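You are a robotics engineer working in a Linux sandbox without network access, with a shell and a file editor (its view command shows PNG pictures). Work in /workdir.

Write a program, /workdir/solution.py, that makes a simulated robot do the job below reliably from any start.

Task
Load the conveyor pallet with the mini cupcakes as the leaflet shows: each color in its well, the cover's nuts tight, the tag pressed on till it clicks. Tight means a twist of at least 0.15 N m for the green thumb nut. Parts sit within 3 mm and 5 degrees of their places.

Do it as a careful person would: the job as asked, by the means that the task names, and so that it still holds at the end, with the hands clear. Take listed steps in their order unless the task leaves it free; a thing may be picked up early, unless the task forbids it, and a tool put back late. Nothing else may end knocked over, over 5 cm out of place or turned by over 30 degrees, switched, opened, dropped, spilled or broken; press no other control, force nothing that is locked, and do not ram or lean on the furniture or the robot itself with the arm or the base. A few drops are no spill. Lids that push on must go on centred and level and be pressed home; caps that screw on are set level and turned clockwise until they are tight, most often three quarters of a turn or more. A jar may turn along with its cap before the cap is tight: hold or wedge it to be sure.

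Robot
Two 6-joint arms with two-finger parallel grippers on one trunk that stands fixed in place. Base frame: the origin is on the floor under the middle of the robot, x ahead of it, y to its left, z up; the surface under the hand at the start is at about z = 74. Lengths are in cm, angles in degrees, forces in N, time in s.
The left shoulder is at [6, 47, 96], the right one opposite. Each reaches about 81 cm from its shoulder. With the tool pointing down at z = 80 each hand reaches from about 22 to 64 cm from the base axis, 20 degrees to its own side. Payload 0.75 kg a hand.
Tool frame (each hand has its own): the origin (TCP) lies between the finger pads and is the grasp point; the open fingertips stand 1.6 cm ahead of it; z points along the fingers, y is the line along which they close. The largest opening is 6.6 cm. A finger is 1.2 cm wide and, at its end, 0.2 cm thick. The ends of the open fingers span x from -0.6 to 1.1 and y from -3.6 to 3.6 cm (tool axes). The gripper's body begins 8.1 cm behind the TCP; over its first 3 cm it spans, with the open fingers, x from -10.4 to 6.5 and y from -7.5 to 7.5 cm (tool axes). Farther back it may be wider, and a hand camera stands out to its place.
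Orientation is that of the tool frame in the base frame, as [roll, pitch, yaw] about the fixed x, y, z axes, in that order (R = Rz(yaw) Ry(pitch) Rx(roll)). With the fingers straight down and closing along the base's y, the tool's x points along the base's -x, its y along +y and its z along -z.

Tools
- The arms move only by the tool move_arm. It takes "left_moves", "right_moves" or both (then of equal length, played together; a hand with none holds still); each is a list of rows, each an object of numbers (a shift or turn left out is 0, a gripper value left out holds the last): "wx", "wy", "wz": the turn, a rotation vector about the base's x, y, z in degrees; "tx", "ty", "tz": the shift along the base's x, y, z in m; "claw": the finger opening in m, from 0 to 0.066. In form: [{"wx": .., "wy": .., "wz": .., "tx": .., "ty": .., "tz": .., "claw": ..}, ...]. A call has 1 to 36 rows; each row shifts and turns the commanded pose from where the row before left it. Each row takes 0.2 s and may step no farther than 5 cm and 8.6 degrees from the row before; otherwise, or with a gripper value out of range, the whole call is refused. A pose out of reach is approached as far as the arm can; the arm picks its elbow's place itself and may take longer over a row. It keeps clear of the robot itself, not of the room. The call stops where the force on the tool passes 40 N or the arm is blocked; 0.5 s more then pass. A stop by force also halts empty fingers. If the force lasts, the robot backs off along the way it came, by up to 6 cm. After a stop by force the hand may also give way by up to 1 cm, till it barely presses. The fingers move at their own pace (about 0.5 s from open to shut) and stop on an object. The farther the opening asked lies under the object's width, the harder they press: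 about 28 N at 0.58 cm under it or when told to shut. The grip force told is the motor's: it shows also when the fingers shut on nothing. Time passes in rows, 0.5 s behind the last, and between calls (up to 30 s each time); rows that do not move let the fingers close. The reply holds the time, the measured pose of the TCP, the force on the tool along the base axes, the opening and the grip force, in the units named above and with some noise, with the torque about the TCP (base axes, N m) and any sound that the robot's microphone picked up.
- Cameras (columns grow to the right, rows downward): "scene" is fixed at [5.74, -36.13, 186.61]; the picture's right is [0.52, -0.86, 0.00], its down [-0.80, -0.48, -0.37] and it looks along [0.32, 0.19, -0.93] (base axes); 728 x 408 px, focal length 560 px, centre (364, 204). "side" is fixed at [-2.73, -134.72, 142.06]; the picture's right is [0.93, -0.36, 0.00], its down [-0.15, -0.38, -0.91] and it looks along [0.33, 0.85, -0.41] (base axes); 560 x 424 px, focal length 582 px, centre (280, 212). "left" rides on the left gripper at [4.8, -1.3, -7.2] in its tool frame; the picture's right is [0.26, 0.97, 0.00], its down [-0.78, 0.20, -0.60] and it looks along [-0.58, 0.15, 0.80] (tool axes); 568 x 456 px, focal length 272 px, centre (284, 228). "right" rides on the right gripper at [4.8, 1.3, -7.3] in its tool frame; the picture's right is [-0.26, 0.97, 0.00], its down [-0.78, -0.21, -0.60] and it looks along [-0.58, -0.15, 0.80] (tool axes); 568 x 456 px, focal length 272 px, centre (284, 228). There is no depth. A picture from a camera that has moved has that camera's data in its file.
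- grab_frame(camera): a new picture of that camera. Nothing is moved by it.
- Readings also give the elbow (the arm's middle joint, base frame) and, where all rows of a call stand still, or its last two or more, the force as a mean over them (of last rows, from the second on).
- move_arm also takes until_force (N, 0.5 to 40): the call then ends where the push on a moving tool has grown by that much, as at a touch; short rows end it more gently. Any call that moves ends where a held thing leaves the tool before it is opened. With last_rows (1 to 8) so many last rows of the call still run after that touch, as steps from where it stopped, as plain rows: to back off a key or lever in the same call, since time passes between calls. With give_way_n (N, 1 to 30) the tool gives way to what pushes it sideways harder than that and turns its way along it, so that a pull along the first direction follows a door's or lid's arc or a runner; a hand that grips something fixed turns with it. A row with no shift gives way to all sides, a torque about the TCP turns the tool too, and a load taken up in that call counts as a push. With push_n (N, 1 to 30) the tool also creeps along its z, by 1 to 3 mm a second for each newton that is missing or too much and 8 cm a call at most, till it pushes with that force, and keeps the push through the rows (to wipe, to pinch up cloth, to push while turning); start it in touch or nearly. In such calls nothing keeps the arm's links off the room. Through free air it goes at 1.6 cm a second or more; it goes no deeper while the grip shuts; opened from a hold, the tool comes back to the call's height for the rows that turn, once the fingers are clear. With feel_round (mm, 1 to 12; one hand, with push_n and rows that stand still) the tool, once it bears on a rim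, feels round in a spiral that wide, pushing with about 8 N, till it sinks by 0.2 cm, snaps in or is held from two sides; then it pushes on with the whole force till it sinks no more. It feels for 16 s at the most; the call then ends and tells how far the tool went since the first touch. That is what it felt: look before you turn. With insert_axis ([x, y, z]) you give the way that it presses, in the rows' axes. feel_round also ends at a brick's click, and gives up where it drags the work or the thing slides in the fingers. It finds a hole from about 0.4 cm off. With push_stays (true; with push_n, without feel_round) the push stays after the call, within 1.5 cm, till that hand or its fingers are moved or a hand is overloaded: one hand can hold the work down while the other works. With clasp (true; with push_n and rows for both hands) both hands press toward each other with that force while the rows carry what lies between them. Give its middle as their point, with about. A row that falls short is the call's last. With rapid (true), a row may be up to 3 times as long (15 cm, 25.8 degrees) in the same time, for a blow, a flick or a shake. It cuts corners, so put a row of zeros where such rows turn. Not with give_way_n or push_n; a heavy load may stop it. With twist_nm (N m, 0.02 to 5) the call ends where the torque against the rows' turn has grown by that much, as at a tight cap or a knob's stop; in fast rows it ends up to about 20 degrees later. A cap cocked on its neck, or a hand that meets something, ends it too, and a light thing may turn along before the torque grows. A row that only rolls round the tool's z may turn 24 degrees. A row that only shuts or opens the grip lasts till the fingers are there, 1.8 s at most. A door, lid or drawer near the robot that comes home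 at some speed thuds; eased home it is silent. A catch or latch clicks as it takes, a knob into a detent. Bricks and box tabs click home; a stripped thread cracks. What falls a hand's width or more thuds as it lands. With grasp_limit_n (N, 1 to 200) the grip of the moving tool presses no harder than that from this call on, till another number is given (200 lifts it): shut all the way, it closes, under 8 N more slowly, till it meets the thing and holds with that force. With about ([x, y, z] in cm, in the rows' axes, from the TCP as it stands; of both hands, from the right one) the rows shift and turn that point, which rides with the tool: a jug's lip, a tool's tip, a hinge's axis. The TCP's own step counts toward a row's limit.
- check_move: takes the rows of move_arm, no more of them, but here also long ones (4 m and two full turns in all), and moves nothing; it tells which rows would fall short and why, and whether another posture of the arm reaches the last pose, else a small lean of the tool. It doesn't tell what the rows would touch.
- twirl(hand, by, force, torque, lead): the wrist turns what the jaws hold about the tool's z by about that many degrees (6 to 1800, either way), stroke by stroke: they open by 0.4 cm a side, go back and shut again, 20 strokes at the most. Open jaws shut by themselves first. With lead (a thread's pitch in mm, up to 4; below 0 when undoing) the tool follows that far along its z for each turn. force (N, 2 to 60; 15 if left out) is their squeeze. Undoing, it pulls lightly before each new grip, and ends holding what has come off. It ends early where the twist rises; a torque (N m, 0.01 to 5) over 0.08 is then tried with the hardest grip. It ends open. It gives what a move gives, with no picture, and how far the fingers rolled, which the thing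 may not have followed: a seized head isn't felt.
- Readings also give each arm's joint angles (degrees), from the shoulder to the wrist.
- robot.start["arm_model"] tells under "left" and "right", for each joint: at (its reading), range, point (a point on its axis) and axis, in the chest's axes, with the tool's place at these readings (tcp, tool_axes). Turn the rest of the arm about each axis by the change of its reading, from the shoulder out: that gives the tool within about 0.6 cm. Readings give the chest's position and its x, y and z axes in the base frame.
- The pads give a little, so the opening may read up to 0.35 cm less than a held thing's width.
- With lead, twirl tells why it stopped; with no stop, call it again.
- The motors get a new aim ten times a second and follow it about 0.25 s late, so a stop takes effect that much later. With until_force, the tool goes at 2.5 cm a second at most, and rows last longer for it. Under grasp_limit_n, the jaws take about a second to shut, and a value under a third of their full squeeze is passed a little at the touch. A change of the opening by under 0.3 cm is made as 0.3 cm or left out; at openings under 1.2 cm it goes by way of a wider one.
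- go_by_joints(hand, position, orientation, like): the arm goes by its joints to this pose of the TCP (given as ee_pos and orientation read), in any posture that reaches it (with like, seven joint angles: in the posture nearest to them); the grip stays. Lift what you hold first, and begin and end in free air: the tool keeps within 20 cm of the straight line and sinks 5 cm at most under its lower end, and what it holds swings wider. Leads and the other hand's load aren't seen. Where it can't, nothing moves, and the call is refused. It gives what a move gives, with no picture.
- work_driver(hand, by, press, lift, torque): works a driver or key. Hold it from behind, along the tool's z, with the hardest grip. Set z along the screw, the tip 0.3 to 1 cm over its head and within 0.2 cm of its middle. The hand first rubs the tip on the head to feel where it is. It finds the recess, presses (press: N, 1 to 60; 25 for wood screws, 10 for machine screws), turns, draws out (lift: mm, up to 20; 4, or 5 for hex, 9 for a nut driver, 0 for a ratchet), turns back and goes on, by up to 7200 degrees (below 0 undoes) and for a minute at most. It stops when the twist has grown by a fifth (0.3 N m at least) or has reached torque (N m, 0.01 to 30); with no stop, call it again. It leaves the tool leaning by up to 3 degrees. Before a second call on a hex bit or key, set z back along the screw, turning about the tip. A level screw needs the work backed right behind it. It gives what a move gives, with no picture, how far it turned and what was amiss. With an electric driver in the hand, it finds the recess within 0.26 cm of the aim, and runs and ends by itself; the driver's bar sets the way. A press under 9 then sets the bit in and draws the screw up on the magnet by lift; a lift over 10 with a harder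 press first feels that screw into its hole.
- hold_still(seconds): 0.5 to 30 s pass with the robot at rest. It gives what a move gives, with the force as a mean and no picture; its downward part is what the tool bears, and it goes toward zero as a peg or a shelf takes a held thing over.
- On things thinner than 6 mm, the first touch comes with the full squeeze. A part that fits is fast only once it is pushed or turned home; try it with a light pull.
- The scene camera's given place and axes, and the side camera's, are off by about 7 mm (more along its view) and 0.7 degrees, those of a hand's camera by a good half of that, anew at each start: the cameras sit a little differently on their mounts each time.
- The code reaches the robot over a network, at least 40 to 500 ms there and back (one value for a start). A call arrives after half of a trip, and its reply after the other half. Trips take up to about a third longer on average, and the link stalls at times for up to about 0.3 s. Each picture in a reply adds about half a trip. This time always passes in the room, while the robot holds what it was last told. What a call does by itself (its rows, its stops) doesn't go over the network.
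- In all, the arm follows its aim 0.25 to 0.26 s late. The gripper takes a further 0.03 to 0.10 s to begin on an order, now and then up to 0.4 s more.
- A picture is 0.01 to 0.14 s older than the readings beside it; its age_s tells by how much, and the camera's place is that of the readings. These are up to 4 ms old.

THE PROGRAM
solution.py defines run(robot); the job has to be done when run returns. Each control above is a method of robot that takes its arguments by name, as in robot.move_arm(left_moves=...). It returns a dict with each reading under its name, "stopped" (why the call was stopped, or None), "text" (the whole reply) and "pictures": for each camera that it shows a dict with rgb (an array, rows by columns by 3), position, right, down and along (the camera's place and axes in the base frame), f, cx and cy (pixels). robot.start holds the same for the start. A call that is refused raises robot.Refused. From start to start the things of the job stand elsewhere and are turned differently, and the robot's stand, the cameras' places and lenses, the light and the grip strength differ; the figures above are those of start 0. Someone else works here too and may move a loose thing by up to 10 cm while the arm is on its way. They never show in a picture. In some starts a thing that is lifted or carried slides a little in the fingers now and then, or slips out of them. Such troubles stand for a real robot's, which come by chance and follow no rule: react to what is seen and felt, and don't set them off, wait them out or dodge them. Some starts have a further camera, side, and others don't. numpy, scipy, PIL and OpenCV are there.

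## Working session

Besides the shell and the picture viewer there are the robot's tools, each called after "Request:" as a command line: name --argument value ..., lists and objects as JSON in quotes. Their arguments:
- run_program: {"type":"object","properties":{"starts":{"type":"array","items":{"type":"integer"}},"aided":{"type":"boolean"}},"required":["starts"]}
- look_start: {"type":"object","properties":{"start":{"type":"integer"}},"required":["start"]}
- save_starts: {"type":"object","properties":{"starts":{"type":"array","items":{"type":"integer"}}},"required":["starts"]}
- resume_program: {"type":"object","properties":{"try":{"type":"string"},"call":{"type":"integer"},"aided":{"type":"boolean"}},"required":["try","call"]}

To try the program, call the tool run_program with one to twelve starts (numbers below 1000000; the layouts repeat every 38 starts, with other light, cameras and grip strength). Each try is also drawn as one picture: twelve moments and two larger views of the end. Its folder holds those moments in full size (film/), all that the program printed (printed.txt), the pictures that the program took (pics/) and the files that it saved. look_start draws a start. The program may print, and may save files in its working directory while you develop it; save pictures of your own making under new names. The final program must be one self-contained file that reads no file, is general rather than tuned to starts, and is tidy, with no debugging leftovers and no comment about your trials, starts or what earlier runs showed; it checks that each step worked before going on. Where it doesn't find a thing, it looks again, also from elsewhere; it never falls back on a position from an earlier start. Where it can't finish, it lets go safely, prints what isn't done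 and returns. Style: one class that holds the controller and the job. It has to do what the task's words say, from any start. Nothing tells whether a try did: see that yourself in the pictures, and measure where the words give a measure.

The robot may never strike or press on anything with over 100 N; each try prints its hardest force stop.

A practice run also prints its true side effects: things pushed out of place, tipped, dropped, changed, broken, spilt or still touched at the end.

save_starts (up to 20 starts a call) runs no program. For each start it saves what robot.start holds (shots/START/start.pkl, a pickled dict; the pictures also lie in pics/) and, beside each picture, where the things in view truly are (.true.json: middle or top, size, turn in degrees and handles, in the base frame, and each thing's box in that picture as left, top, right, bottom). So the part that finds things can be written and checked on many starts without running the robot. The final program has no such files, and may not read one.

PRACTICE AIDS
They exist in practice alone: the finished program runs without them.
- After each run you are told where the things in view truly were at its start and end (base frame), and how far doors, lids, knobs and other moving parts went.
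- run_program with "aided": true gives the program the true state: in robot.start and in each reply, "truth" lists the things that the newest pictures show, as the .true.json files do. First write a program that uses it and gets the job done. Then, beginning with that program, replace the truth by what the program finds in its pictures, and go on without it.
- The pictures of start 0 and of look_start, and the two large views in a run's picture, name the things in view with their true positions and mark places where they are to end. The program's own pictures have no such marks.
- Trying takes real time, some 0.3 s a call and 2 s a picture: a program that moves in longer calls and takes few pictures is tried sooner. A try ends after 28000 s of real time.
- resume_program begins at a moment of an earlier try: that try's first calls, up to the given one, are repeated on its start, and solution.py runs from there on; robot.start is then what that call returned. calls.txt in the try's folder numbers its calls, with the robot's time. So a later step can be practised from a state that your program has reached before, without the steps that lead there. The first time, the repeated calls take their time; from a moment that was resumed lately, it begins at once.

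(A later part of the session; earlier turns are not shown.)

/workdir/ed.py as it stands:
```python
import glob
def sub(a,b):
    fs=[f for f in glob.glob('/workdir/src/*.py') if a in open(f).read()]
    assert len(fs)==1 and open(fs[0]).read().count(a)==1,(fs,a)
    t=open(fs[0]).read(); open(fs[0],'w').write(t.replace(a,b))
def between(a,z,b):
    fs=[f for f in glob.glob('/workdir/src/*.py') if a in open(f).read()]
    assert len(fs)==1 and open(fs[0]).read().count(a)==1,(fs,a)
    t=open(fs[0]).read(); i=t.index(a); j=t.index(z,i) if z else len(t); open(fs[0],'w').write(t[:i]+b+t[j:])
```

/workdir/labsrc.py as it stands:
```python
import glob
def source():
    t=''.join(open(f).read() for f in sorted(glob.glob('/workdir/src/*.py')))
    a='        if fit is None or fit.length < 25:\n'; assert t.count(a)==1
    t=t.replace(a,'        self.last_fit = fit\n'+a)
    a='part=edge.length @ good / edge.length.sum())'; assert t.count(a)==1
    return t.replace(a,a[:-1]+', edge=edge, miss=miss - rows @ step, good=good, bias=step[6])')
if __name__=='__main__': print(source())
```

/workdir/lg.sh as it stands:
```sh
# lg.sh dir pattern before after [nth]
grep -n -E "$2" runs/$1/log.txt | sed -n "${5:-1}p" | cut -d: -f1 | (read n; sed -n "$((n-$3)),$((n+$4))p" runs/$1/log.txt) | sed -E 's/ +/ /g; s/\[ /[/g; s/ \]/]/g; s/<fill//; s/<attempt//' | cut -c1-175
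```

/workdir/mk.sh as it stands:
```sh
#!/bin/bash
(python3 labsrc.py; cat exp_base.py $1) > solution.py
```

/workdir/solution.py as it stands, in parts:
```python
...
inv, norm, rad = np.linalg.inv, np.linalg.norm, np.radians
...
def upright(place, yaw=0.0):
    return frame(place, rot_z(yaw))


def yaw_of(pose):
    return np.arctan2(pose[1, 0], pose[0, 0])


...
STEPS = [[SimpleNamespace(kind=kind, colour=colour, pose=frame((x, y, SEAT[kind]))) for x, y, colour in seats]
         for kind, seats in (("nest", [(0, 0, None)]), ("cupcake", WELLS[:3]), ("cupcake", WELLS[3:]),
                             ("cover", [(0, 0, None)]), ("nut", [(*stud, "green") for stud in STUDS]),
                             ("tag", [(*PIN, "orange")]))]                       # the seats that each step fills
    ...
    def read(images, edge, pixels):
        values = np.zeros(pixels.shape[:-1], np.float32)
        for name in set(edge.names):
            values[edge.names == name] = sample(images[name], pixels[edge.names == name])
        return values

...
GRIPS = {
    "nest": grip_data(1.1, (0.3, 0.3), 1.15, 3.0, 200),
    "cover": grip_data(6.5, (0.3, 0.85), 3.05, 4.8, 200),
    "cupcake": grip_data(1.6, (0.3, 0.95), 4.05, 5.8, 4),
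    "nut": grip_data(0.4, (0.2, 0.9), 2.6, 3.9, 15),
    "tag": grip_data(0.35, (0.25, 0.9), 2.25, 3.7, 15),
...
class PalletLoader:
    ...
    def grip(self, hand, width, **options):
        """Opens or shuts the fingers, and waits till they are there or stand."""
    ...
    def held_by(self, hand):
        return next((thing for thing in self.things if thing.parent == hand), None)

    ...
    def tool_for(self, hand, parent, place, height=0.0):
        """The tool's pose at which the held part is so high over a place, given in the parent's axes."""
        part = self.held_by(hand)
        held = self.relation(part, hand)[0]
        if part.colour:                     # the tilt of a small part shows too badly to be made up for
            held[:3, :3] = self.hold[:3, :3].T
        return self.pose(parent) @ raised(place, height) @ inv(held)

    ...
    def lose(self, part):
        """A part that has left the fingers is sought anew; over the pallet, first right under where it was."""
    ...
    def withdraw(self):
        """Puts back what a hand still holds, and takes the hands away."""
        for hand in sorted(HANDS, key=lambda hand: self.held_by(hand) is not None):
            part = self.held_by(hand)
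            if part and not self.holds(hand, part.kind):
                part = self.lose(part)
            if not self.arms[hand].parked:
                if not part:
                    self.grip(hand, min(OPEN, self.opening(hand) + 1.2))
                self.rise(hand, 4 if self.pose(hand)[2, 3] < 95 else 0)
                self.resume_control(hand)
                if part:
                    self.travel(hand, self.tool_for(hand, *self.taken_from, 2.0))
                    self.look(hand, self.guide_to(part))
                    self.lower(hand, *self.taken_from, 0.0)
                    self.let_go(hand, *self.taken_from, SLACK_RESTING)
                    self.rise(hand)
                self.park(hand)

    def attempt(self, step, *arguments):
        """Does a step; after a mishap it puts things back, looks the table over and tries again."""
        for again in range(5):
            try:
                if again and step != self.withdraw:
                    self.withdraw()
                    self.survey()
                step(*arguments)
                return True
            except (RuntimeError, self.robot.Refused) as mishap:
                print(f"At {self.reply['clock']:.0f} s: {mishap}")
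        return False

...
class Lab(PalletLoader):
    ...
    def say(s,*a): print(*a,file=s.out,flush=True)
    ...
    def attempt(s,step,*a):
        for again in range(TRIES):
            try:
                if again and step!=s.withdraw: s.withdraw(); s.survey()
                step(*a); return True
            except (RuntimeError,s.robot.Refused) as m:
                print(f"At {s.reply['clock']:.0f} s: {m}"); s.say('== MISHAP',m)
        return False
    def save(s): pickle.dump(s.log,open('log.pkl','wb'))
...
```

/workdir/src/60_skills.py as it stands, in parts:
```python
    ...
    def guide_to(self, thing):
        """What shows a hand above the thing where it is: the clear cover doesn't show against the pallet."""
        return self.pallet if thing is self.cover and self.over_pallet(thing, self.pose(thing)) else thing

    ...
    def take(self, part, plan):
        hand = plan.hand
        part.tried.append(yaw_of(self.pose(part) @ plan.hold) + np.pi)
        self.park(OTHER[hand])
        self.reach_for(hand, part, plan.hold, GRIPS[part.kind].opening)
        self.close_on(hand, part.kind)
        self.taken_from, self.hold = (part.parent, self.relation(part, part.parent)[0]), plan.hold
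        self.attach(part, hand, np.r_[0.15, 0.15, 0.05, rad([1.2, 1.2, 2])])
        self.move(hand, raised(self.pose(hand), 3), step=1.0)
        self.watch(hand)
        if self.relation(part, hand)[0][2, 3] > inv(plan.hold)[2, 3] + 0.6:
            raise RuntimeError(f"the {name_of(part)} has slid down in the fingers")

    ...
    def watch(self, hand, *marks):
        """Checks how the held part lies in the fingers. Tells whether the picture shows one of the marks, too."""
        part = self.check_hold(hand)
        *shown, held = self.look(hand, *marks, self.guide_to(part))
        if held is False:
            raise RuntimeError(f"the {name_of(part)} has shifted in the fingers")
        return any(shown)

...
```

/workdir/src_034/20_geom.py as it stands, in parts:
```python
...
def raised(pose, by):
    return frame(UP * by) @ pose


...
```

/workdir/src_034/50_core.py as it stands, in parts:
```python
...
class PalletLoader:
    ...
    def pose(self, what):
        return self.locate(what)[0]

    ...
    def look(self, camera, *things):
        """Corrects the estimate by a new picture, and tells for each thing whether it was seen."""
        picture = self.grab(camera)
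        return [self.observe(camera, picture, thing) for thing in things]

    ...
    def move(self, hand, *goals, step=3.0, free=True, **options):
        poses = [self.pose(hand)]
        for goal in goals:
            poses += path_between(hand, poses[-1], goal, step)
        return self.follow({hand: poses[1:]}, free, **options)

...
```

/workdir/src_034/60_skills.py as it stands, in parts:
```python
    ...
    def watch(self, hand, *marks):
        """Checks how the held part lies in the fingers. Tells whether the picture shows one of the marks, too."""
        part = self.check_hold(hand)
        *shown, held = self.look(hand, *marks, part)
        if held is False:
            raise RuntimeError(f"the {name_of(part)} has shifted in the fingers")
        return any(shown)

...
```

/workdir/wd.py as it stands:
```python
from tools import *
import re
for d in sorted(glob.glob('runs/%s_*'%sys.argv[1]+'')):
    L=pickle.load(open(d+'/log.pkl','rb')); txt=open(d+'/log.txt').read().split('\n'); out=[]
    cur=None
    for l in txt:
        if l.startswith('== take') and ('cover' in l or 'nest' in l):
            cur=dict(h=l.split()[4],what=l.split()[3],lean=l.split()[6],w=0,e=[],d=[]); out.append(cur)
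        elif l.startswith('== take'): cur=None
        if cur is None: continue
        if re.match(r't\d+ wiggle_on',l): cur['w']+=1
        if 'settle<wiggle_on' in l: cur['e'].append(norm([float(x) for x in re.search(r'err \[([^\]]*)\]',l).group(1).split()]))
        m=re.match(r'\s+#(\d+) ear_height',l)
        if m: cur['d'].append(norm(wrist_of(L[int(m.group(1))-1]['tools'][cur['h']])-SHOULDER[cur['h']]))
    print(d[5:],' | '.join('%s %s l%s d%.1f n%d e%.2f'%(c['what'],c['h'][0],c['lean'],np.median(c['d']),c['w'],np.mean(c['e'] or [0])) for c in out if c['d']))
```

```bash
cd /workdir && python wd.py 035; echo; bash lg.sh 035_start46 MISHAP 40 40 2 | grep -v -E "settle<wiggle|ear_height (left|right) (pallet|nest)|search"
```

```text
035_start1001 nest r l6 d57.4 n1 e0.35 | cover l l24 d58.7 n1 e0.27 | cover l l24 d58.5 n1 e0.23 | cover l l24 d58.6 n1 e0.29 | cover l l24 d58.5 n1 e0.25 | cover l l24 d58.6 n1 e0.20
035_start1008 nest r l0 d56.1 n1 e0.14 | cover l l24 d58.7 n1 e0.23
035_start1010 nest r l6 d58.1 n1 e0.07 | cover l l18 d58.3 n1 e0.34 | cover l l18 d58.6 n1 e0.19 | cover l l18 d58.6 n1 e0.24 | cover l l18 d59.2 n2 e0.21 | cover l l18 d59.5 n3 e0.29 | cover l l18 d58.4 n1 e0.21
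035_start46 nest r l0 d58.6 n1 e0.29 | cover l l18 d57.8 n3 e0.28 | cover l l18 d59.0 n1 e0.12 | cover l l18 d58.4 n1 e0.03 | cover l l18 d58.7 n1 e0.27 | cover l l18 d58.5 n1 e0.36 | cover l l18 d58.4 n1 e0.30
035_start47 nest r l0 d55.4 n1 e0.11 | cover l l18 d57.7 n1 e0.09 | cover l l18 d57.5 n3 e0.23 | cover l l18 d57.6 n1 e0.18 | cover l l18 d57.7 n1 e0.06 | cover l l18 d58.6 n3 e0.27
035_start48 nest r l0 d57.2 n1 e0.19 | cover l l24 d58.6 n1 e0.36 | cover l l24 d58.3 n1 e0.22 | cover l l24 d58.5 n1 e0.14 | cover l l24 d58.5 n1 e0.46 | cover l l24 d58.6 n1 e0.18

 #109 ear_height right cover ok p0.82 l506 s10 true [45.1, -3.5, 81.7] tilt 1 off [-0.68 -0.13 0.09] rel [2.94 -0.05 8.61] tl 0.3
t507 wiggle_on<fit_plate left [44.68 -3.42 85.89] err [0.08 0.37 -0.66] [0.9 0.5 0.1] F [9.3, -14.3, 2.8] w 2.92 
 #111 ear_height right cover ok p0.81 l479 s6 true [45.1, -3.6, 81.2] tilt 3 off [-0.64 -0.1 0.05] rel [3.54 0.07 8.5] tl 3.6
 #113 ear_height right cover ok p0.81 l483 s1 true [45.1, -3.3, 82.0] tilt 1 off [-0.54 -0.08 -0.01] rel [3.55 0.16 8.61] tl 0.4
t520 wiggle_on<fit_plate left [44.64 -3.44 86.11] err [-0.29 -0.21 -0.48] [0.1 0.1 -0.3] F [-9.7, 11.9, -3.6] w 2.92 
 #115 ear_height right cover ok p0.88 l485 s1 true [45.5, -3.5, 81.2] tilt 2 off [-0.57 0.04 -0.04] rel [3.34 0.11 8.7] tl 2.5
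 #117 ear_height right cover ok p0.96 l501 s2 true [45.2, -3.6, 81.9] tilt 1 off [-0.62 -0.03 -0.04] rel [3.3 0.08 8.71] tl 0.3
t534 wiggle_on<fit_plate left [44.53 -3.55 86.11] err [-0.09 -0.21 -0.36] [-0.3 0.1 0.1] F [-6.8, 8.5, -3.1] w 2.92 
 #119 ear_height right cover ok p0.89 l505 s2 true [45.2, -3.5, 81.1] tilt 2 off [-0.49 -0.01 -0.08] rel [2.97 0.14 8.88] tl 2.3
== FAILED fit_plate RuntimeError("the cover doesn't go on")
== MISHAP the cover doesn't go on
== WITHDRAW
t537 rise<withdraw<withdraw right [36.3 -17.69 92.71] err [0.18 0.02 0.28] [0.2 -0.3 -0.4] F [-1.3, -1.5, -1.1] w 6.6 
t542 travel<park<withdraw right [1. -19.5 100.] err [-0.07 0.03 0.07] [0. 0.1 -0.] F [2.2, -1.8, -1.4] w 6.6 
t544 rise<withdraw<withdraw left [44.64 -3.45 90.49] err [0.08 -0.19 -0.05] [-0.3 -0.1 0.] F [-5.3, 4.8, -4.8] w 2.92 
!!! t550 travel<withdraw<withdraw stopped in row 25 (left hand): the held thing left the tool; the commanded pose is now the measured one thud ['heard: thud']
== MISHAP stopped in row 25 (left hand): the held thing left the tool; the commanded pose is now the measured one
== WITHDRAW
t554 rise<withdraw<withdraw left [44.87 40.52 98.59] err [-0.36 0.01 -1.19] [0.2 1.7 0.1] F [4.2, 0.0, 1.4] w 1.2 
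t559 travel<park<withdraw left [1. 19.5 100.] err [-0.08 -0.17 0.13] [-0.1 0. -0.2] F [-0.2, -1.9, 0.1] w 1.2 
== survey t559
== fit_plate t559 cover
== take t559 cover left lean 18 cost 3.5
t565 travel<reach_for<take left [42.91 41.16 90.92] err [-0.02 -0.31 -0.1] [0.1 0.3 -0.2] F [2.0, 0.6, -1.1] w 4.8 
 #121 reach_for left cover ok p0.99 l698 s1 true [46.1, 40.9, 77.9] tilt 0 off [-0.49 -0.04 0.]
t568 reach_for<take<fetch left [44.26 41.02 86.64] err [0.08 0.03 -0.13] [-0.1 -0. 0.2] F [-2.1, 0.4, -1.3] w 4.8 
 #122 reach_for left cover ok p1.00 l787 s1 true [46.1, 40.9, 77.9] tilt 0 off [-0.5 -0.05 0.]
t570 reach_for<take<fetch left [45.62 40.85 82.36] err [-0.05 0.12 0.06] [0.1 0.2 -0.1] F [1.1, 0.0, -0.1] w 4.8 
 #123 reach_for left cover ok p0.88 l785 s1 true [46.1, 40.9, 77.9] tilt 0 off [-0.48 -0.05 0.]
t572 settle<reach_for<take left [45.65 40.85 82.36] err [0.04 0.04 0.05] [0. -0.1 0.2] F [1.6, -0.5, -2.3] w 4.8 
GRIP left cover 3.06 25.3
t575 take<fetch<fit_plate left [45.62 40.83 85.32] err [0.1 0.04 0.17] [0.2 -0.3 -0.1] F [6.3, -1.7, -4.2] w 3.06 
 #124 watch left cover ok p0.92 l653 s0 true [46.0, 40.7, 80.8] tilt 0 off [-0.47 0.08 -0.05] rel [2.5 -0. 7.91] tl 0.3
t582 travel<fit_plate left [44.53 -3.54 91.38] err [0.08 -0.1 0.52] [-0.4 -0.4 0.] F [7.9, -10.3, -2.5] w 2.97 
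t587 travel<aim_camera<fit_plate right [38.06 -18.7 89.25] err [0.02 -0.16 0.2] [-0.2 -0.3 -0.1] F [0.7, -0.7, -1.9] w 6.6 
 #126 ear_height right cover ok p0.95 l159 s4 true [45.0, -3.2, 85.9] tilt 1 off [-0.67 -0.03 -0.03] rel [2.69 -0.05 8.46] tl 0.2
t590 fit_plate left [44.61 -3.64 88.07] err [-0.05 -0.13 0.14] [-0.3 0.1 -0.3] F [2.5, -1.5, -3.3] w 2.97 
 #128 ear_height right cover ok p0.93 l494 s1 true [45.3, -3.3, 83.0] tilt 1 off [-0.61 -0.06 -0.11] rel [2.69 0.01 8.54] tl 0.5
```

```bash
cd /workdir && bash lg.sh 035_start1008 MISHAP 12 130 2 | grep -v -E "settle<wiggle|search"
```

```text
t491 travel<park<off left [1. 19.5 100.] err [0.09 0.06 -0.24] [0.3 -0.1 0.2] F [0.4, -1.0, 0.4] w 4.76 
t494 travel<park<off right [1. -19.5 100.] err [0.02 0.07 0.14] [0.3 -0.1 -0.3] F [-0.2, -3.0, -3.1] w 6.58 
== take t494 cover left lean 24 cost 3.6
t499 travel<reach_for<take left [42.31 -3.62 93.16] err [-0.13 -0.04 -0.38] [0.3 0.2 -0.2] F [1.3, -1.3, 0.4] w 4.76 
 #110 reach_for left pallet ok p1.00 l239 s0 true [43.8, -7.3, 75.9] tilt 0 off [0.56 0.49 -0.01]
t502 reach_for<take<off left [43.3 -5.17 89.05] err [-0.02 -0.05 -0.08] [-0.1 0. -0.] F [-0.3, -0.4, -0.4] w 4.76 
 #111 reach_for left pallet ok p1.00 l222 s1 true [43.8, -7.3, 75.9] tilt 0 off [0.57 0.49 -0.01]
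t504 reach_for<take<off left [44.29 -6.72 84.95] err [-0.09 0.02 -0.03] [-0.1 0.2 0.1] F [-3.3, 4.7, -0.5] w 4.76 
 #112 reach_for left pallet ok p0.89 l139 s3 true [43.8, -7.3, 75.9] tilt 0 off [0.57 0.49 -0.01]
GRIP left cover 3.04 31.9
!!! t508 take<off stopped in row 6 (left hand): the held thing left the tool; the commanded pose is now the measured one None []
== FAILED take RuntimeError('stopped in row 6 (left hand): the held thing left the tool; the commanded pose is now the measured one')
== MISHAP stopped in row 6 (left hand): the held thing left the tool; the commanded pose is now the measured one
== WITHDRAW
t511 rise<withdraw<withdraw left [44.37 -6.78 91.86] err [-0.37 0.45 -2.12] [2. 1.5 -0.2] F [3.3, -2.8, 1.6] w 1.19 
t516 travel<park<withdraw left [1. 19.5 100.] err [0.13 0.09 0.16] [-0. -0.2 0.2] F [0.8, -1.8, 0.7] w 1.19 
== survey t516
t521 travel<aim_camera<recheck right [41.97 -8.97 93.19] err [-0.03 -0.07 0.04] [-0. -0.1 -0.4] F [0.5, -0.1, 0.2] w 6.58 
 #113 recheck right pallet ok p1.00 l554 s0 true [43.8, -7.3, 75.9] tilt 0 off [0.57 0.49 -0.01]
 #113 recheck right nest ok p0.68 l529 s1 true [43.8, -7.3, 77.8] tilt 0 off [0.5 0.47 0.02] rel [0.01 -0.06 2.02] tl 0.3
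 #113 recheck right cover ok p0.85 l284 s1 true [43.8, -7.2, 80.5] tilt 0 off [0.61 0.64 0.04] rel [-0.47 0.04 2.66] tl 3.1
t526 travel<park<recheck right [1. -19.5 100.] err [-0.03 -0.12 0.09] [0.1 0. -0.1] F [0.3, 1.2, 0.0] w 6.58 
== take t526 cover left lean 30 cost 4.2
t532 travel<reach_for<take left [43.14 -2.76 93.04] err [-0. 0.11 0.18] [-0.2 -0.2 0.] F [-1.2, 3.2, -1.1] w 4.79 
 #115 reach_for left pallet ok p0.98 l425 s2 true [43.8, -7.3, 75.9] tilt 0 off [0.57 0.49 -0.01]
t534 reach_for<take<off left [43.77 -4.7 89.03] err [0.08 0.02 -0.09] [-0.1 -0.2 -0.2] F [-2.7, 4.5, -1.1] w 4.79 
 #116 reach_for left pallet ok p0.94 l205 s0 true [43.8, -7.3, 75.9] tilt 0 off [0.57 0.49 -0.01]
t536 reach_for<take<off left [44.39 -6.65 85.02] err [0.12 -0.04 0.07] [-0.1 -0.1 0.2] F [-0.9, 1.8, -0.8] w 4.79 
 #117 reach_for left pallet ok p0.88 l159 s1 true [43.8, -7.3, 75.9] tilt 0 off [0.57 0.48 -0.01]
t538 settle<reach_for<take left [44.39 -6.65 85.02] err [-0. 0.07 0.03] [0.3 0.1 -0.1] F [-3.7, 5.7, -0.7] w 4.79 
GRIP left cover 3.04 31.9
t541 take<off left [44.35 -6.68 88.] err [0.01 -0.04 0.92] [-0.4 -0.3 0.1] F [3.6, -5.5, -3.6] w 3.04 
 #118 watch left pallet BAD p0.52 l199 s3 true [43.8, -7.3, 75.9] tilt 0 off [0.57 0.48 -0.01]
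== FAILED take RuntimeError('the cover has shifted in the fingers')
== MISHAP the cover has shifted in the fingers
== WITHDRAW
t544 rise<withdraw<withdraw left [44.35 -6.64 91.08] err [-0.02 0.02 0.52] [-0.1 -0.1 -0.1] F [7.5, -10.1, -2.4] w 3.04 
t547 travel<withdraw<withdraw left [44.35 -6.68 87.] err [-0.02 -0.03 -0.12] [0.2 0.2 -0.] F [2.8, -4.5, -2.1] w 3.04 
 #119 withdraw left pallet BAD p0.28 l192 s0 true [43.8, -7.3, 75.9] tilt 0 off [0.57 0.48 -0.01]
t550 lower<withdraw<withdraw left [44.35 -6.68 85.] err [0.03 0.03 -0.07] [-0.1 0. -0.2] F [-4.9, 7.0, -1.9] w 3.04 
t553 rise<withdraw<withdraw left [44.36 -6.78 90.22] err [-0.11 0.24 -0.1] [0.5 0.3 -0.] F [7.7, -9.9, 0.9] w 4.76 
t557 travel<park<withdraw left [1. 19.5 100.] err [-0.06 0.14 -0.24] [0.2 0.1 -0.] F [-0.4, -0.8, 0.3] w 4.76 
== survey t557
t562 travel<aim_camera<recheck right [42. -8.69 92.94] err [0.19 -0.08 -0.06] [0.1 -0.1 -0.6] F [-5.5, -3.6, -1.3] w 6.58 
 #120 recheck right pallet ok p1.00 l548 s0 true [43.8, -7.3, 75.9] tilt 0 off [0.57 0.48 -0.01]
 #120 recheck right nest ok p0.69 l539 s1 true [43.8, -7.3, 77.8] tilt 0 off [0.5 0.47 0.02] rel [0.01 -0.06 2.02] tl 0.3
 #120 recheck right cover ok p0.84 l289 s0 true [43.8, -7.2, 80.5] tilt 0 off [0.61 0.68 0.05] rel [-0.5 0.03 2.66] tl 3.1
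t567 travel<park<recheck right [1. -19.5 100.] err [-0.18 0. 0.11] [-0.1 -0.1 0.2] F [0.7, 0.2, -1.4] w 6.58 
== take t567 cover left lean 30 cost 4.2
t573 travel<reach_for<take left [43.14 -2.73 93.05] err [0.1 0.18 -0.19] [0. -0.1 0.1] F [-4.5, 6.3, -2.1] w 4.76 
 #122 reach_for left pallet ok p1.00 l231 s0 true [43.8, -7.3, 75.9] tilt 0 off [0.57 0.48 -0.01]
t575 reach_for<take<off left [43.76 -4.67 89.03] err [-0.23 0.13 0.13] [0.4 0.2 -0.2] F [6.8, -9.5, 0.4] w 4.76 
 #123 reach_for left pallet ok p1.00 l199 s0 true [43.8, -7.3, 75.9] tilt 0 off [0.57 0.48 -0.01]
t577 reach_for<take<off left [44.38 -6.61 85.02] err [-0.08 -0.14 -0.15] [-0.1 0.1 -0.1] F [-0.9, 1.9, -1.0] w 4.76 
 #124 reach_for left pallet BAD p0.92 l365 s30 true [43.8, -7.3, 75.9] tilt 0 off [0.57 0.48 -0.01]
== FAILED take RuntimeError("the pallet isn't where it should be")
== MISHAP the pallet isn't where it should be
== WITHDRAW
t580 rise<withdraw<withdraw left [44.45 -6.53 89.22] err [-0.06 0.12 -0.17] [0.2 0.2 0.1] F [-4.1, 6.1, -1.6] w 5.95 
t586 travel<park<withdraw left [1. 19.5 100.] err [0.12 -0.04 -0.03] [-0.1 0.1 0.2] F [0.6, -1.3, -0.4] w 5.95 
== survey t586
t590 travel<aim_camera<recheck right [41.99 -8.65 92.94] err [0.04 -0.06 -0.11] [-0.2 -0.1 0.] F [-1.3, -0.6, -1.4] w 6.58 
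 #125 recheck right pallet ok p1.00 l552 s0 true [43.8, -7.3, 75.9] tilt 0 off [0.57 0.48 -0.01]
 #125 recheck right nest ok p0.68 l536 s1 true [43.8, -7.3, 77.8] tilt 0 off [0.5 0.47 0.02] rel [0.01 -0.06 2.02] tl 0.2
 #125 recheck right cover ok p0.85 l281 s0 true [43.8, -7.2, 80.5] tilt 0 off [0.61 0.68 0.05] rel [-0.5 0.03 2.66] tl 3.1
t595 travel<park<recheck right [1. -19.5 100.] err [0.11 0.29 0.07] [0.2 0. 0.1] F [-1.2, -2.7, -0.9] w 6.58 
== take t595 cover left lean 30 cost 4.2
t601 travel<reach_for<take left [43.14 -2.73 93.05] err [-0.02 -0.03 -0.15] [0.4 0.2 -0.1] F [3.6, -4.8, -0.2] w 4.76 
 #127 reach_for left pallet ok p1.00 l309 s0 true [43.8, -7.3, 75.9] tilt 0 off [0.57 0.48 -0.01]
t603 reach_for<take<off left [43.76 -4.67 89.03] err [-0.05 -0.06 -0.24] [0.1 0. -0.2] F [4.2, -5.4, 0.4] w 4.76 
 #128 reach_for left pallet ok p0.97 l198 s0 true [43.8, -7.3, 75.9] tilt 0 off [0.57 0.48 -0.01]
t606 reach_for<take<off left [44.39 -6.61 85.02] err [0.12 0.07 -0.26] [0.3 -0.1 -0.2] F [-2.8, 3.8, 0.0] w 4.76 
 #129 reach_for left pallet ok p0.87 l158 s1 true [43.8, -7.3, 75.9] tilt 0 off [0.57 0.48 -0.01]
t607 settle<reach_for<take left [44.39 -6.61 85.02] err [0. 0.02 -0.05] [-0.2 0.1 -0.1] F [-1.4, 0.0, -0.3] w 4.76 
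GRIP left cover 3.04 31.9
t611 take<off left [44.31 -6.68 88.17] err [0.04 -0.12 1.11] [-0.7 -0.6 0.2] F [9.0, -12.6, -3.2] w 3.04 
 #130 watch left pallet BAD p0.59 l188 s1 true [43.8, -7.3, 75.9] tilt 0 off [0.57 0.48 -0.01]
== FAILED take RuntimeError('the cover has shifted in the fingers')
== MISHAP the cover has shifted in the fingers
== WITHDRAW
t614 rise<withdraw<withdraw left [44.27 -6.56 91.06] err [-0.05 0.05 0.66] [-0.2 -0.2 -0.1] F [4.9, -6.0, -2.3] w 3.04 
t617 travel<withdraw<withdraw left [44.31 -6.68 87.17] err [0. -0.17 0.21] [-0.3 -0.2 0.1] F [-2.5, 3.3, -2.0] w 3.04 
 #131 withdraw left pallet BAD p0.29 l189 s0 true [43.8, -7.3, 75.9] tilt 0 off [0.57 0.48 -0.01]
t619 lower<withdraw<withdraw left [44.31 -6.68 85.17] err [0.02 0.08 0.04] [-0.2 0.2 0.2] F [0.5, -0.6, -2.1] w 3.04 
t622 rise<withdraw<withdraw left [44.29 -6.82 90.19] err [0.03 0.06 0.02] [0.1 -0.1 0.] F [2.3, -2.2, -0.4] w 4.83 
t627 travel<park<withdraw left [1. 19.5 100.] err [-0.24 -0.08 0.02] [-0.1 -0.1 0.] F [0.6, -1.0, -1.4] w 4.83 
== survey t627
t631 travel<aim_camera<recheck right [42. -8.65 92.95] err [-0.07 -0.11 0.07] [0. 0. -0.] F [-6.2, -5.6, -2.1] w 6.58 
 #132 recheck right pallet ok p1.00 l551 s0 true [43.8, -7.3, 75.9] tilt 0 off [0.57 0.48 -0.01]
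 #132 recheck right nest BAD p0.46 l528 s1 true [43.8, -7.3, 77.8] tilt 0 off [0.51 0.46 0.02] rel [0.01 -0.06 2.02] tl 0.2
 #132 recheck right cover ok p0.81 l280 s0 true [43.8, -7.3, 80.5] tilt 0 off [0.59 0.73 0.04] rel [-0.47 0.01 2.66] tl 3.1
t636 travel<park<recheck right [1. -19.5 100.] err [-0.12 -0.02 0.05] [-0.2 0.2 -0.1] F [-0.5, 2.6, 1.0] w 6.58 
== take t636 cover left lean 30 cost 4.2
t642 travel<reach_for<take left [43.12 -2.77 93.04] err [0.11 -0.06 -0.09] [0. -0.2 -0.1] F [-6.0, 7.4, -3.2] w 4.83 
 #134 reach_for left pallet ok p0.99 l369 s0 true [43.8, -7.3, 75.9] tilt 0 off [0.57 0.48 -0.01]
t644 reach_for<take<off left [43.74 -4.71 89.03] err [0.03 0.11 -0.29] [0.1 0.1 0.1] F [-2.9, 4.5, -0.1] w 4.83 
 #135 reach_for left pallet ok p0.99 l202 s0 true [43.8, -7.3, 75.9] tilt 0 off [0.58 0.48 -0.01]
t646 reach_for<take<off left [44.37 -6.65 85.02] err [-0.05 0.18 -0.32] [0. 0.1 0.2] F [-8.1, 11.7, -0.1] w 4.83 
 #136 reach_for left pallet ok p0.97 l153 s1 true [43.8, -7.3, 75.9] tilt 0 off [0.58 0.48 -0.01]
t648 settle<reach_for<take left [44.37 -6.65 85.02] err [-0.06 0.16 0.19] [0.2 0.3 0.1] F [3.2, -4.5, -1.4] w 4.83 
t649 settle<reach_for<take left [44.37 -6.65 85.02] err [0.02 0.07 0.04] [0. 0. 0.] F [-2.0, 1.5, -2.0] w 4.83 
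GRIP left cover 3.04 32.4
t653 take<off left [44.32 -6.73 88.] err [0.1 -0.17 0.67] [-0.5 -0.2 0.1] F [-4.5, 5.4, -3.9] w 3.04 
 #137 watch left pallet BAD p0.56 l195 s0 true [43.8, -7.3, 75.9] tilt 0 off [0.58 0.48 -0.01]
== FAILED take RuntimeError('the cover has shifted in the fingers')
== MISHAP the cover has shifted in the fingers
```

```bash
cd /workdir && python - <<'EOF'
from ed import *
sub('''        *shown, held = self.look(hand, *marks, self.guide_to(part))
''','''        *shown, held = self.look(hand, *marks, part)
''')
sub('''        self.move(hand, raised(self.pose(hand), 3), step=1.0)
        self.watch(hand)
''','''        self.move(hand, raised(self.pose(hand), 3), step=1.0)
        if self.guide_to(part) is part:
            self.watch(hand)
''')
EOF
for r in 035_start48 035_start1010 035_start46; do bash lg.sh $r "MISHAP.*cupcake" 6 1 1; echo; done; grep -h -B1 "FAILED take RuntimeError(\"the .* cupcake isn't" runs/03[0134]_*/log.txt | grep '#' | sed -E 's/ +/ /g' | cut -c1-150
```

```text
t313 travel<reach_for<take right [58.52 -30.63 86.28] err [0.06 0.07 -0.18] [-0.2 0.3 0.2] F [1.7, 1.3, -2.4] w 5.78 
 #58 reach_for right brown cupcake ok p0.91 l250 s1 true [58.1, -31.2, 76.7] tilt 0 off [0.19 0.65 0.]
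t316 reach_for<take<fetch right [58.58 -30.47 81.78] err [0.16 0.19 -0.25] [-0. 0.1 0.2] F [-3.0, -2.2, 0.7] w 5.78 
 #59 reach_for right brown cupcake BAD p0.00 l318 s0 true [66.7, -30.1, 76.7] tilt 0 off [-8.41 -0.45 0.]
== FAILED take RuntimeError("the brown cupcake isn't where it should be")
== FAILED seat_cupcake RuntimeError("the brown cupcake isn't where it should be")
== MISHAP the brown cupcake isn't where it should be
== WITHDRAW

== take t283 pink cupcake left lean 18 cost 3.8
t289 travel<park<take right [1. -19.5 100.] err [-0.18 0.17 -0.03] [0.4 0.1 0.] F [1.1, -1.2, -0.6] w 3.02 
t293 travel<reach_for<take left [28.71 -10.49 86.02] err [0.34 0.04 -0.27] [0.1 -0. 0.3] F [-4.8, 11.2, -1.2] w 5.8 
 #56 reach_for left pink cupcake BAD p0.00 l169 s0 true [27.6, -3.9, 76.7] tilt 0 off [1.83 -9.28 0.]
== FAILED take RuntimeError("the pink cupcake isn't where it should be")
== FAILED seat_cupcake RuntimeError("the pink cupcake isn't where it should be")
== MISHAP the pink cupcake isn't where it should be
== WITHDRAW

t346 travel<reach_for<take left [29.2 15.49 86.28] err [-0.34 0.15 0.05] [-0. 0.1 -0.1] F [1.9, -3.4, -0.3] w 5.76 
 #73 reach_for left white cupcake ok p1.00 l252 s1 true [29.4, 15.7, 76.7] tilt 0 off [-0.46 0.04 0.]
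t348 reach_for<take<fetch left [29.1 15.48 81.78] err [-0.08 0.02 -0.13] [0.1 -0. 0.1] F [1.0, -1.0, -1.5] w 5.76 
 #74 reach_for left white cupcake BAD p0.00 l314 s0 true [31.1, 8.5, 76.7] tilt 0 off [-2.16 7.24 0.]
== FAILED take RuntimeError("the white cupcake isn't where it should be")
== FAILED seat_cupcake RuntimeError("the white cupcake isn't where it should be")
== MISHAP the white cupcake isn't where it should be
== WITHDRAW

 #74 reach_for left pink cupcake BAD p0.56 l400 s1 true [58.8, 47.0, 76.7] tilt 0 off [-0.32 0.29 0.01]
 #94 reach_for left white cupcake BAD p0.56 l394 s1 true [54.2, 37.9, 76.7] tilt 0 off [-0.19 0.32 0.01]
 #26 reach_for right pink cupcake BAD p0.00 l201 s0 true [37.7, -20.7, 76.7] tilt 0 off [-3.79 -6.24 0. ]
 #94 reach_for left white cupcake BAD p0.00 l185 s0 true [52.6, 10.7, 76.7] tilt 0 off [ 4.08 -3.28 -0. ]
 #59 reach_for right brown cupcake BAD p0.00 l320 s0 true [24.9, -19.3, 76.7] tilt 0 off [-1.42 6.88 0. ]
 #12 reach_for left brown cupcake BAD p0.00 l245 s0 true [26.6, 13.5, 76.7] tilt 0 off [ 7.21 -2.51 -0. ]
 #13 reach_for left brown cupcake BAD p0.00 l318 s0 true [28.6, 8.6, 76.7] tilt 0 off [ 8.18 -0.46 0. ]
 #70 reach_for right brown cupcake BAD p0.00 l344 s0 true [28.8, -14.7, 76.7] tilt 0 off [2.78 4.92 0. ]
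```

```bash
cd /workdir && python - <<'EOF'
from ed import *
sub('''                part = self.lose(part)
''','''                self.lose(part)
                part = None
''')
sub('except (RuntimeError, self.robot.Refused) as mishap:','except (RuntimeError, np.linalg.LinAlgError, self.robot.Refused) as mishap:')
EOF
cat > e11.py <<'EOF'
class Lab2(Lab):
    forced=set()
    def check_seat(s,h,p,w):
        if not p.colour and ('seat',p.kind) not in s.forced:
            s.forced.add(('seat',p.kind)); raise RuntimeError('TEST false alarm')
        super().check_seat(h,p,w)
    def wiggle_on(s,h,place,top,*a,**k):
        p=s.held_by(h)
        if not p.colour and ('drop',p.kind) not in s.forced:
            s.forced.add(('drop',p.kind)); r=np.random.default_rng(int(s.reply['clock']*100))
            off=upright((*r.normal(0,.35,2),0),rad(r.normal(0,1.5)))
            s.say('== DROP',off[:2,3],np.degrees(yaw_of(off)))
            s.move(h,s.tool_for(h,s.pallet,place@off,top+0.6),step=1.0); s.grip(h,GRIPS[p.kind].opening)
            raise RuntimeError('TEST drop')
        super().wiggle_on(h,place,top,*a,**k)
def run(robot):
    s=Lab2(robot)
    try:
        if s.attempt(s.get_ready): print(all(s.attempt(s.fill, step) for step in STEPS[:4] for _ in step))
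        s.attempt(s.withdraw)
    finally: s.save()
EOF
./mk.sh e11.py && python -c "import ast;ast.parse(open('solution.py').read())"
```

```text
(no output)
```

Request:
run_program --starts '[47,1008,50,53,56,59,62,65]' --aided true

```text
start 47: the program ran to its end; ended at 736 s after 431 calls; force stops 0; side effects: none; picture: runs/036_start47/film.png
truly, at the start (base frame, cm): conveyor pallet middle [49.7, -7.8, 75.9], turned -94.0 degrees; nest plate middle [48.0, -44.2, 75.8], turned 13.0 degrees; pink mini cupcake middle [27.1, -27.2, 76.7], turned 177.0 degrees; white mini cupcake middle [30.8, 12.9, 76.7], turned -68.0 degrees; brown mini cupcake middle [33.2, -4.8, 76.7], turned -1.0 degrees; white mini cupcake middle [35.5, -11.6, 76.7], turned 24.0 degrees; brown mini cupcake middle [28.5, 2.6, 76.7], turned -38.0 degrees; pink mini cupcake middle [26.8, -20.1, 76.7], turned -85.0 degrees; clear cover middle [39.0, 33.7, 77.9], turned 157.0 degrees; green thumb nut middle [28.2, -13.9, 74.8], turned -113.0 degrees; green thumb nut middle [47.2, 14.5, 74.8], turned -149.0 degrees; orange tag middle [41.5, -30.1, 74.9], turned 151.0 degrees
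truly, at the end (base frame, cm): conveyor pallet middle [41.1, -5.0, 75.9], turned -95.0 degrees; nest plate middle [41.2, -5.0, 77.8], turned 86.0 degrees; pink mini cupcake middle [44.9, 1.5, 77.9], turned -173.0 degrees; white mini cupcake middle [38.3, 2.1, 77.9], turned -57.0 degrees; brown mini cupcake middle [37.8, -4.7, 77.9], turned -34.0 degrees; white mini cupcake middle [44.5, -5.2, 77.9], turned 3.0 degrees; brown mini cupcake middle [43.9, -12.1, 77.9], turned -58.0 degrees; pink mini cupcake middle [37.2, -11.4, 77.9], turned -104.0 degrees; clear cover middle [41.1, -4.9, 80.5], turned 85.0 degrees; green thumb nut middle [28.2, -13.9, 74.8], turned -113.0 degrees; green thumb nut middle [47.2, 14.5, 74.8], turned -149.0 degrees; orange tag middle [41.5, -30.1, 74.9], turned 151.0 degrees
At 197 s: the nest isn't where it should be
At 245 s: TEST drop
At 324 s: TEST false alarm
At 628 s: TEST drop
At 710 s: TEST false alarm
True

start 1008: the program ran to its end; ended at 617 s after 399 calls; force stops 0; side effects: none; picture: runs/036_start1008/film.png
truly, at the start (base frame, cm): conveyor pallet middle [46.5, -8.5, 75.9], turned -90.0 degrees; nest plate middle [38.9, -51.2, 75.8], turned 51.0 degrees; pink mini cupcake middle [58.1, -30.0, 76.7], turned -138.0 degrees; white mini cupcake middle [42.9, 13.8, 76.7], turned 77.0 degrees; brown mini cupcake middle [31.7, 1.0, 76.7], turned -1.0 degrees; white mini cupcake middle [30.0, -11.7, 76.7], turned 63.0 degrees; brown mini cupcake middle [27.2, 12.3, 76.7], turned -91.0 degrees; pink mini cupcake middle [26.0, -22.2, 76.7], turned 170.0 degrees; clear cover middle [51.5, 31.6, 77.9], turned -19.0 degrees; green thumb nut middle [57.6, -1.2, 74.8], turned -2.0 degrees;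 green thumb nut middle [60.5, 10.2, 74.8], turned -95.0 degrees; orange tag middle [32.6, -21.6, 74.9], turned 22.0 degrees
truly, at the end (base frame, cm): conveyor pallet middle [43.7, -7.3, 75.9], turned -89.0 degrees; nest plate middle [43.7, -7.2, 77.8], turned 91.0 degrees; pink mini cupcake middle [46.9, -0.5, 77.9], turned -123.0 degrees; white mini cupcake middle [40.3, -0.5, 77.9], turned 79.0 degrees; brown mini cupcake middle [40.4, -7.3, 77.9], turned -30.0 degrees; white mini cupcake middle [47.1, -7.3, 77.9], turned 34.0 degrees; brown mini cupcake middle [47.2, -14.0, 77.9], turned -134.0 degrees; pink mini cupcake middle [40.3, -13.9, 77.9], turned 173.0 degrees; clear cover middle [43.7, -7.2, 80.5], turned -89.0 degrees; green thumb nut middle [34.7, 14.9, 74.8], turned 57.0 degrees; green thumb nut middle [60.5, 10.2, 74.8], turned -95.0 degrees; orange tag middle [32.6, -21.6, 74.9], turned 22.0 degrees
At 175 s: TEST drop
At 249 s: TEST false alarm
At 520 s: TEST drop
At 592 s: TEST false alarm
True

start 50: the program ran to its end; ended at 859 s after 471 calls; force stops 0; side effects: none; picture: runs/036_start50/film.png
truly, at the start (base frame, cm): conveyor pallet middle [52.1, -3.8, 75.9], turned -89.0 degrees; nest plate middle [48.7, -41.4, 75.8], turned -174.0 degrees; pink mini cupcake middle [30.7, -23.1, 76.7], turned 170.0 degrees; white mini cupcake middle [31.5, 20.7, 76.7], turned -65.0 degrees; brown mini cupcake middle [39.3, -0.8, 76.7], turned -4.0 degrees; white mini cupcake middle [31.3, -3.4, 76.7], turned 174.0 degrees; brown mini cupcake middle [34.1, 7.3, 76.7], turned -23.0 degrees; pink mini cupcake middle [46.0, -24.9, 76.7], turned 75.0 degrees; clear cover middle [61.9, 28.3, 77.9], turned 0.0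 degrees; green thumb nut middle [62.6, 16.7, 74.8], turned 39.0 degrees; green thumb nut middle [50.4, 17.4, 74.8], turned -134.0 degrees; orange tag middle [40.7, -8.3, 74.9], turned -83.0 degrees
truly, at the end (base frame, cm): conveyor pallet middle [43.6, -3.8, 75.9], turned -88.0 degrees; nest plate middle [43.6, -3.8, 77.8], turned -88.0 degrees; pink mini cupcake middle [46.6, 3.0, 77.9], turned 153.0 degrees; white mini cupcake middle [39.9, 3.0, 77.9], turned -63.0 degrees; brown mini cupcake middle [47.0, -10.5, 77.9], turned -17.0 degrees; white mini cupcake middle [46.9, -3.7, 77.9], turned 131.0 degrees; brown mini cupcake middle [40.1, -3.9, 77.9], turned 9.0 degrees; pink mini cupcake middle [40.4, -10.7, 77.9], turned 92.0 degrees; clear cover middle [43.5, -3.8, 80.5], turned -88.0 degrees; green thumb nut middle [62.6, 16.7, 74.8], turned 39.0 degrees; green thumb nut middle [50.4, 17.4, 74.8], turned -134.0 degrees; orange tag middle [29.7, -13.9, 74.9], turned -68.0 degrees
At 301 s: TEST drop
At 384 s: TEST false alarm
At 718 s: TEST drop
At 827 s: TEST false alarm
True

start 53: the program ran to its end; ended at 833 s after 510 calls; force stops 0; side effects: none; picture: runs/036_start53/film.png
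truly, at the start (base frame, cm): conveyor pallet middle [50.4, -7.7, 75.9], turned -92.0 degrees; nest plate middle [47.0, -43.0, 75.8], turned -2.0 degrees; pink mini cupcake middle [30.5, -19.7, 76.7], turned 80.0 degrees; white mini cupcake middle [33.9, 10.6, 76.7], turned 12.0 degrees; brown mini cupcake middle [30.2, -5.1, 76.7], turned -173.0 degrees; white mini cupcake middle [36.5, -12.4, 76.7], turned 51.0 degrees; brown mini cupcake middle [33.0, 2.4, 76.7], turned -3.0 degrees; pink mini cupcake middle [41.7, -30.6, 76.7], turned 49.0 degrees; clear cover middle [41.6, 32.5, 77.9], turned 106.0 degrees; green thumb nut middle [50.8, 12.2, 74.8], turned 49.0 degrees; green thumb nut middle [62.6, -5.0, 74.8], turned -58.0 degrees; orange tag middle [62.3, -15.5, 74.9], turned 6.0 degrees
truly, at the end (base frame, cm): conveyor pallet middle [46.1, -5.0, 75.9], turned -91.0 degrees; nest plate middle [46.1, -5.0, 77.8], turned 89.0 degrees; pink mini cupcake middle [42.6, -11.7, 77.9], turned 79.0 degrees; white mini cupcake middle [42.8, 2.0, 77.9], turned 11.0 degrees; brown mini cupcake middle [42.8, -4.8, 77.9], turned 157.0 degrees; white mini cupcake middle [49.4, -5.1, 77.9], turned 5.0 degrees; brown mini cupcake middle [49.4, -11.9, 77.9], turned -17.0 degrees; pink mini cupcake middle [49.5, 1.7, 77.9], turned 48.0 degrees; clear cover middle [46.2, -4.9, 80.5], turned 89.0 degrees; green thumb nut middle [57.5, 28.2, 74.8], turned 62.0 degrees; green thumb nut middle [56.9, -30.2, 74.8], turned -43.0 degrees; orange tag middle [62.3, -15.5, 74.9], turned 6.0 degrees
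At 271 s: TEST drop
At 348 s: TEST false alarm
At 641 s: TEST drop
At 723 s: TEST false alarm
True

start 56: the program ran to its end; ended at 725 s after 439 calls; force stops 0; side effects: pallet cake4 broken; picture: runs/036_start56/film.png
truly, at the start (base frame, cm): conveyor pallet middle [52.0, -12.9, 75.9], turned -93.0 degrees; nest plate middle [47.2, -50.3, 75.8], turned -16.0 degrees; pink mini cupcake middle [46.3, -34.3, 76.7], turned -29.0 degrees; white mini cupcake middle [35.4, 13.4, 76.7], turned -59.0 degrees; brown mini cupcake middle [32.7, -14.8, 76.7], turned 7.0 degrees; white mini cupcake middle [30.6, -22.2, 76.7], turned 25.0 degrees; brown mini cupcake middle [29.6, -1.5, 76.7], turned -33.0 degrees; pink mini cupcake middle [33.2, -31.2, 76.7], turned -100.0 degrees; clear cover middle [57.1, 23.6, 77.9], turned -7.0 degrees; green thumb nut middle [42.3, 6.7, 74.8], turned 98.0 degrees; green thumb nut middle [36.1, -0.6, 74.8], turned 11.0 degrees; orange tag middle [56.7, -32.5, 74.9], turned 161.0 degrees
truly, at the end (base frame, cm): conveyor pallet middle [46.3, -5.0, 75.9], turned -91.0 degrees; nest plate middle [46.3, -5.1, 77.8], turned 89.0 degrees; pink mini cupcake middle [49.6, 1.6, 77.9], turned -14.0 degrees; white mini cupcake middle [42.9, 1.8, 77.9], turned -60.0 degrees; brown mini cupcake middle [42.9, -5.2, 77.9], turned -9.0 degrees; white mini cupcake middle [49.6, -5.2, 77.9], turned -22.0 degrees; brown mini cupcake middle [49.5, -12.0, 77.8], turned -43.0 degrees; pink mini cupcake middle [42.7, -12.0, 77.9], turned -85.0 degrees; clear cover middle [46.3, -4.9, 80.5], turned -91.0 degrees; green thumb nut middle [27.7, 7.6, 74.8], turned 83.0 degrees; green thumb nut middle [27.5, -8.9, 74.8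], turned 24.0 degrees; orange tag middle [56.7, -32.5, 74.9], turned 161.0 degrees
At 237 s: TEST drop
At 313 s: TEST false alarm
At 614 s: TEST drop
At 698 s: TEST false alarm
True

start 59: the program ran to its end; ended at 764 s after 422 calls; force stops 0; side effects: none; picture: runs/036_start59/film.png
truly, at the start (base frame, cm): conveyor pallet middle [49.7, 1.2, 75.9], turned -95.0 degrees; nest plate middle [44.2, -41.4, 75.8], turned -86.0 degrees; pink mini cupcake middle [23.8, 2.6, 76.7], turned 177.0 degrees; white mini cupcake middle [32.6, 27.0, 76.7], turned -68.0 degrees; brown mini cupcake middle [33.0, 5.2, 76.7], turned -4.0 degrees; white mini cupcake middle [24.6, -4.4, 76.7], turned 172.0 degrees; brown mini cupcake middle [32.8, 18.3, 76.7], turned -24.0 degrees; pink mini cupcake middle [57.0, -23.1, 76.7], turned -141.0 degrees; clear cover middle [44.0, 41.5, 77.9], turned 4.0 degrees; green thumb nut middle [44.7, 23.8, 74.8], turned 36.0 degrees; green thumb nut middle [48.5, 29.1, 74.8], turned -124.0 degrees; orange tag middle [37.1, -13.3, 74.9], turned -27.0 degrees; cupcake pallet leaflet middle [72.0, -4.7, 87.3], turned -88.0 degrees
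truly, at the end (base frame, cm): conveyor pallet middle [39.8, -1.7, 75.9], turned -96.0 degrees; nest plate middle [39.8, -1.7, 77.8], turned -96.0 degrees; pink mini cupcake middle [43.8, 4.6, 77.9], turned 139.0 degrees; white mini cupcake middle [37.1, 5.4, 77.9], turned -89.0 degrees; brown mini cupcake middle [42.3, -8.9, 77.9], turned 110.0 degrees; white mini cupcake middle [43.2, -1.9, 77.9], turned 151.0 degrees; brown mini cupcake middle [36.5, -1.2, 77.9], turned -14.0 degrees; pink mini cupcake middle [35.7, -8.0, 77.9], turned -163.0 degrees; clear cover middle [39.8, -1.6, 80.5], turned -96.0 degrees; green thumb nut middle [44.7, 23.8, 74.8], turned 36.0 degrees; green thumb nut middle [48.5, 29.1, 74.8], turned -124.0 degrees; orange tag middle [34.8, -25.1, 74.9], turned -36.0 degrees
At 243 s: TEST drop
At 331 s: TEST false alarm
At 650 s: TEST drop
At 736 s: TEST false alarm
True

start 62: the program ran to its end; ended at 752 s after 437 calls; force stops 0; side effects: none; picture: runs/036_start62/film.png
truly, at the start (base frame, cm): conveyor pallet middle [46.5, -3.5, 75.9], turned -90.0 degrees; nest plate middle [39.4, -43.1, 75.8], turned -29.0 degrees; pink mini cupcake middle [40.9, -25.0, 76.7], turned -20.0 degrees; white mini cupcake middle [30.8, 17.2, 76.7], turned 100.0 degrees; brown mini cupcake middle [31.8, 0.1, 76.7], turned 179.0 degrees; white mini cupcake middle [32.7, -14.1, 76.7], turned 111.0 degrees; brown mini cupcake middle [24.3, -4.6, 76.7], turned -42.0 degrees; pink mini cupcake middle [31.2, -23.5, 76.7], turned 92.0 degrees; clear cover middle [38.5, 38.2, 77.9], turned -54.0 degrees; green thumb nut middle [53.2, 15.8, 74.8], turned -107.0 degrees; green thumb nut middle [41.0, 16.4, 74.8], turned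 65.0 degrees; orange tag middle [47.6, -24.7, 74.9], turned 85.0 degrees; cupcake pallet leaflet middle [69.6, -9.6, 87.3], turned -90.0 degrees
truly, at the end (base frame, cm): conveyor pallet middle [45.2, -4.7, 75.9], turned -90.0 degrees; nest plate middle [45.0, -4.7, 77.9], turned 90.0 degrees; pink mini cupcake middle [48.5, 2.1, 77.9], turned 11.0 degrees; white mini cupcake middle [41.7, 2.2, 77.9], turned 101.0 degrees; brown mini cupcake middle [48.5, -11.5, 77.9], turned 166.0 degrees; white mini cupcake middle [48.5, -4.7, 77.9], turned 81.0 degrees; brown mini cupcake middle [41.8, -4.6, 77.9], turned -72.0 degrees; pink mini cupcake middle [41.6, -11.7, 77.9], turned 94.0 degrees; clear cover middle [43.9, -4.3, 81.6], turned -90.0 degrees; green thumb nut middle [53.2, 15.8, 74.8], turned -107.0 degrees; green thumb nut middle [41.0, 16.4, 74.8], turned 65.0 degrees; orange tag middle [47.6, -24.7, 74.9], turned 85.0 degrees
At 157 s: TEST drop
At 237 s: TEST false alarm
At 538 s: TEST drop
At 624 s: can't find the cover
At 667 s: can't find the cover
At 710 s: can't find the cover
At 752 s: can't find the cover
False

start 65: the program ran to its end; ended at 730 s after 448 calls; force stops 0; side effects: none; picture: runs/036_start65/film.png
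truly, at the start (base frame, cm): conveyor pallet middle [51.5, 1.5, 75.9], turned -90.0 degrees; nest plate middle [45.2, -39.5, 75.8], turned 26.0 degrees; pink mini cupcake middle [34.6, -10.1, 76.7], turned 98.0 degrees; white mini cupcake middle [30.8, 16.8, 76.7], turned -77.0 degrees; brown mini cupcake middle [38.5, 16.7, 76.7], turned 101.0 degrees; white mini cupcake middle [32.5, 5.2, 76.7], turned 61.0 degrees; brown mini cupcake middle [58.4, 28.9, 76.7], turned -88.0 degrees; pink mini cupcake middle [39.3, -21.0, 76.7], turned -156.0 degrees; clear cover middle [39.3, 41.5, 77.9], turned -101.0 degrees; green thumb nut middle [63.5, 15.3, 74.8], turned -82.0 degrees; green thumb nut middle [59.1, 21.7, 74.8], turned -19.0 degrees; orange tag middle [63.6, 7.4, 74.9], turned -168.0 degrees
truly, at the end (base frame, cm): conveyor pallet middle [44.4, 1.6, 75.9], turned -90.0 degrees; nest plate middle [44.3, 1.5, 77.8], turned 90.0 degrees; pink mini cupcake middle [47.9, 8.4, 77.9], turned 127.0 degrees; white mini cupcake middle [47.7, 1.4, 77.9], turned -27.0 degrees; brown mini cupcake middle [47.7, -5.4, 77.9], turned 71.0 degrees; white mini cupcake middle [40.9, 8.4, 77.9], turned 76.0 degrees; brown mini cupcake middle [40.8, 1.6, 77.9], turned -74.0 degrees; pink mini cupcake middle [41.0, -5.3, 77.9], turned -135.0 degrees; clear cover middle [44.3, 1.5, 80.5], turned -90.0 degrees; green thumb nut middle [63.5, 15.3, 74.8], turned -82.0 degrees; green thumb nut middle [59.1, 21.7, 74.8], turned -19.0 degrees; orange tag middle [63.6, 7.4, 74.9], turned -168.0 degrees
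At 260 s: TEST drop
At 335 s: TEST false alarm
At 625 s: TEST drop
At 702 s: TEST false alarm
True
```

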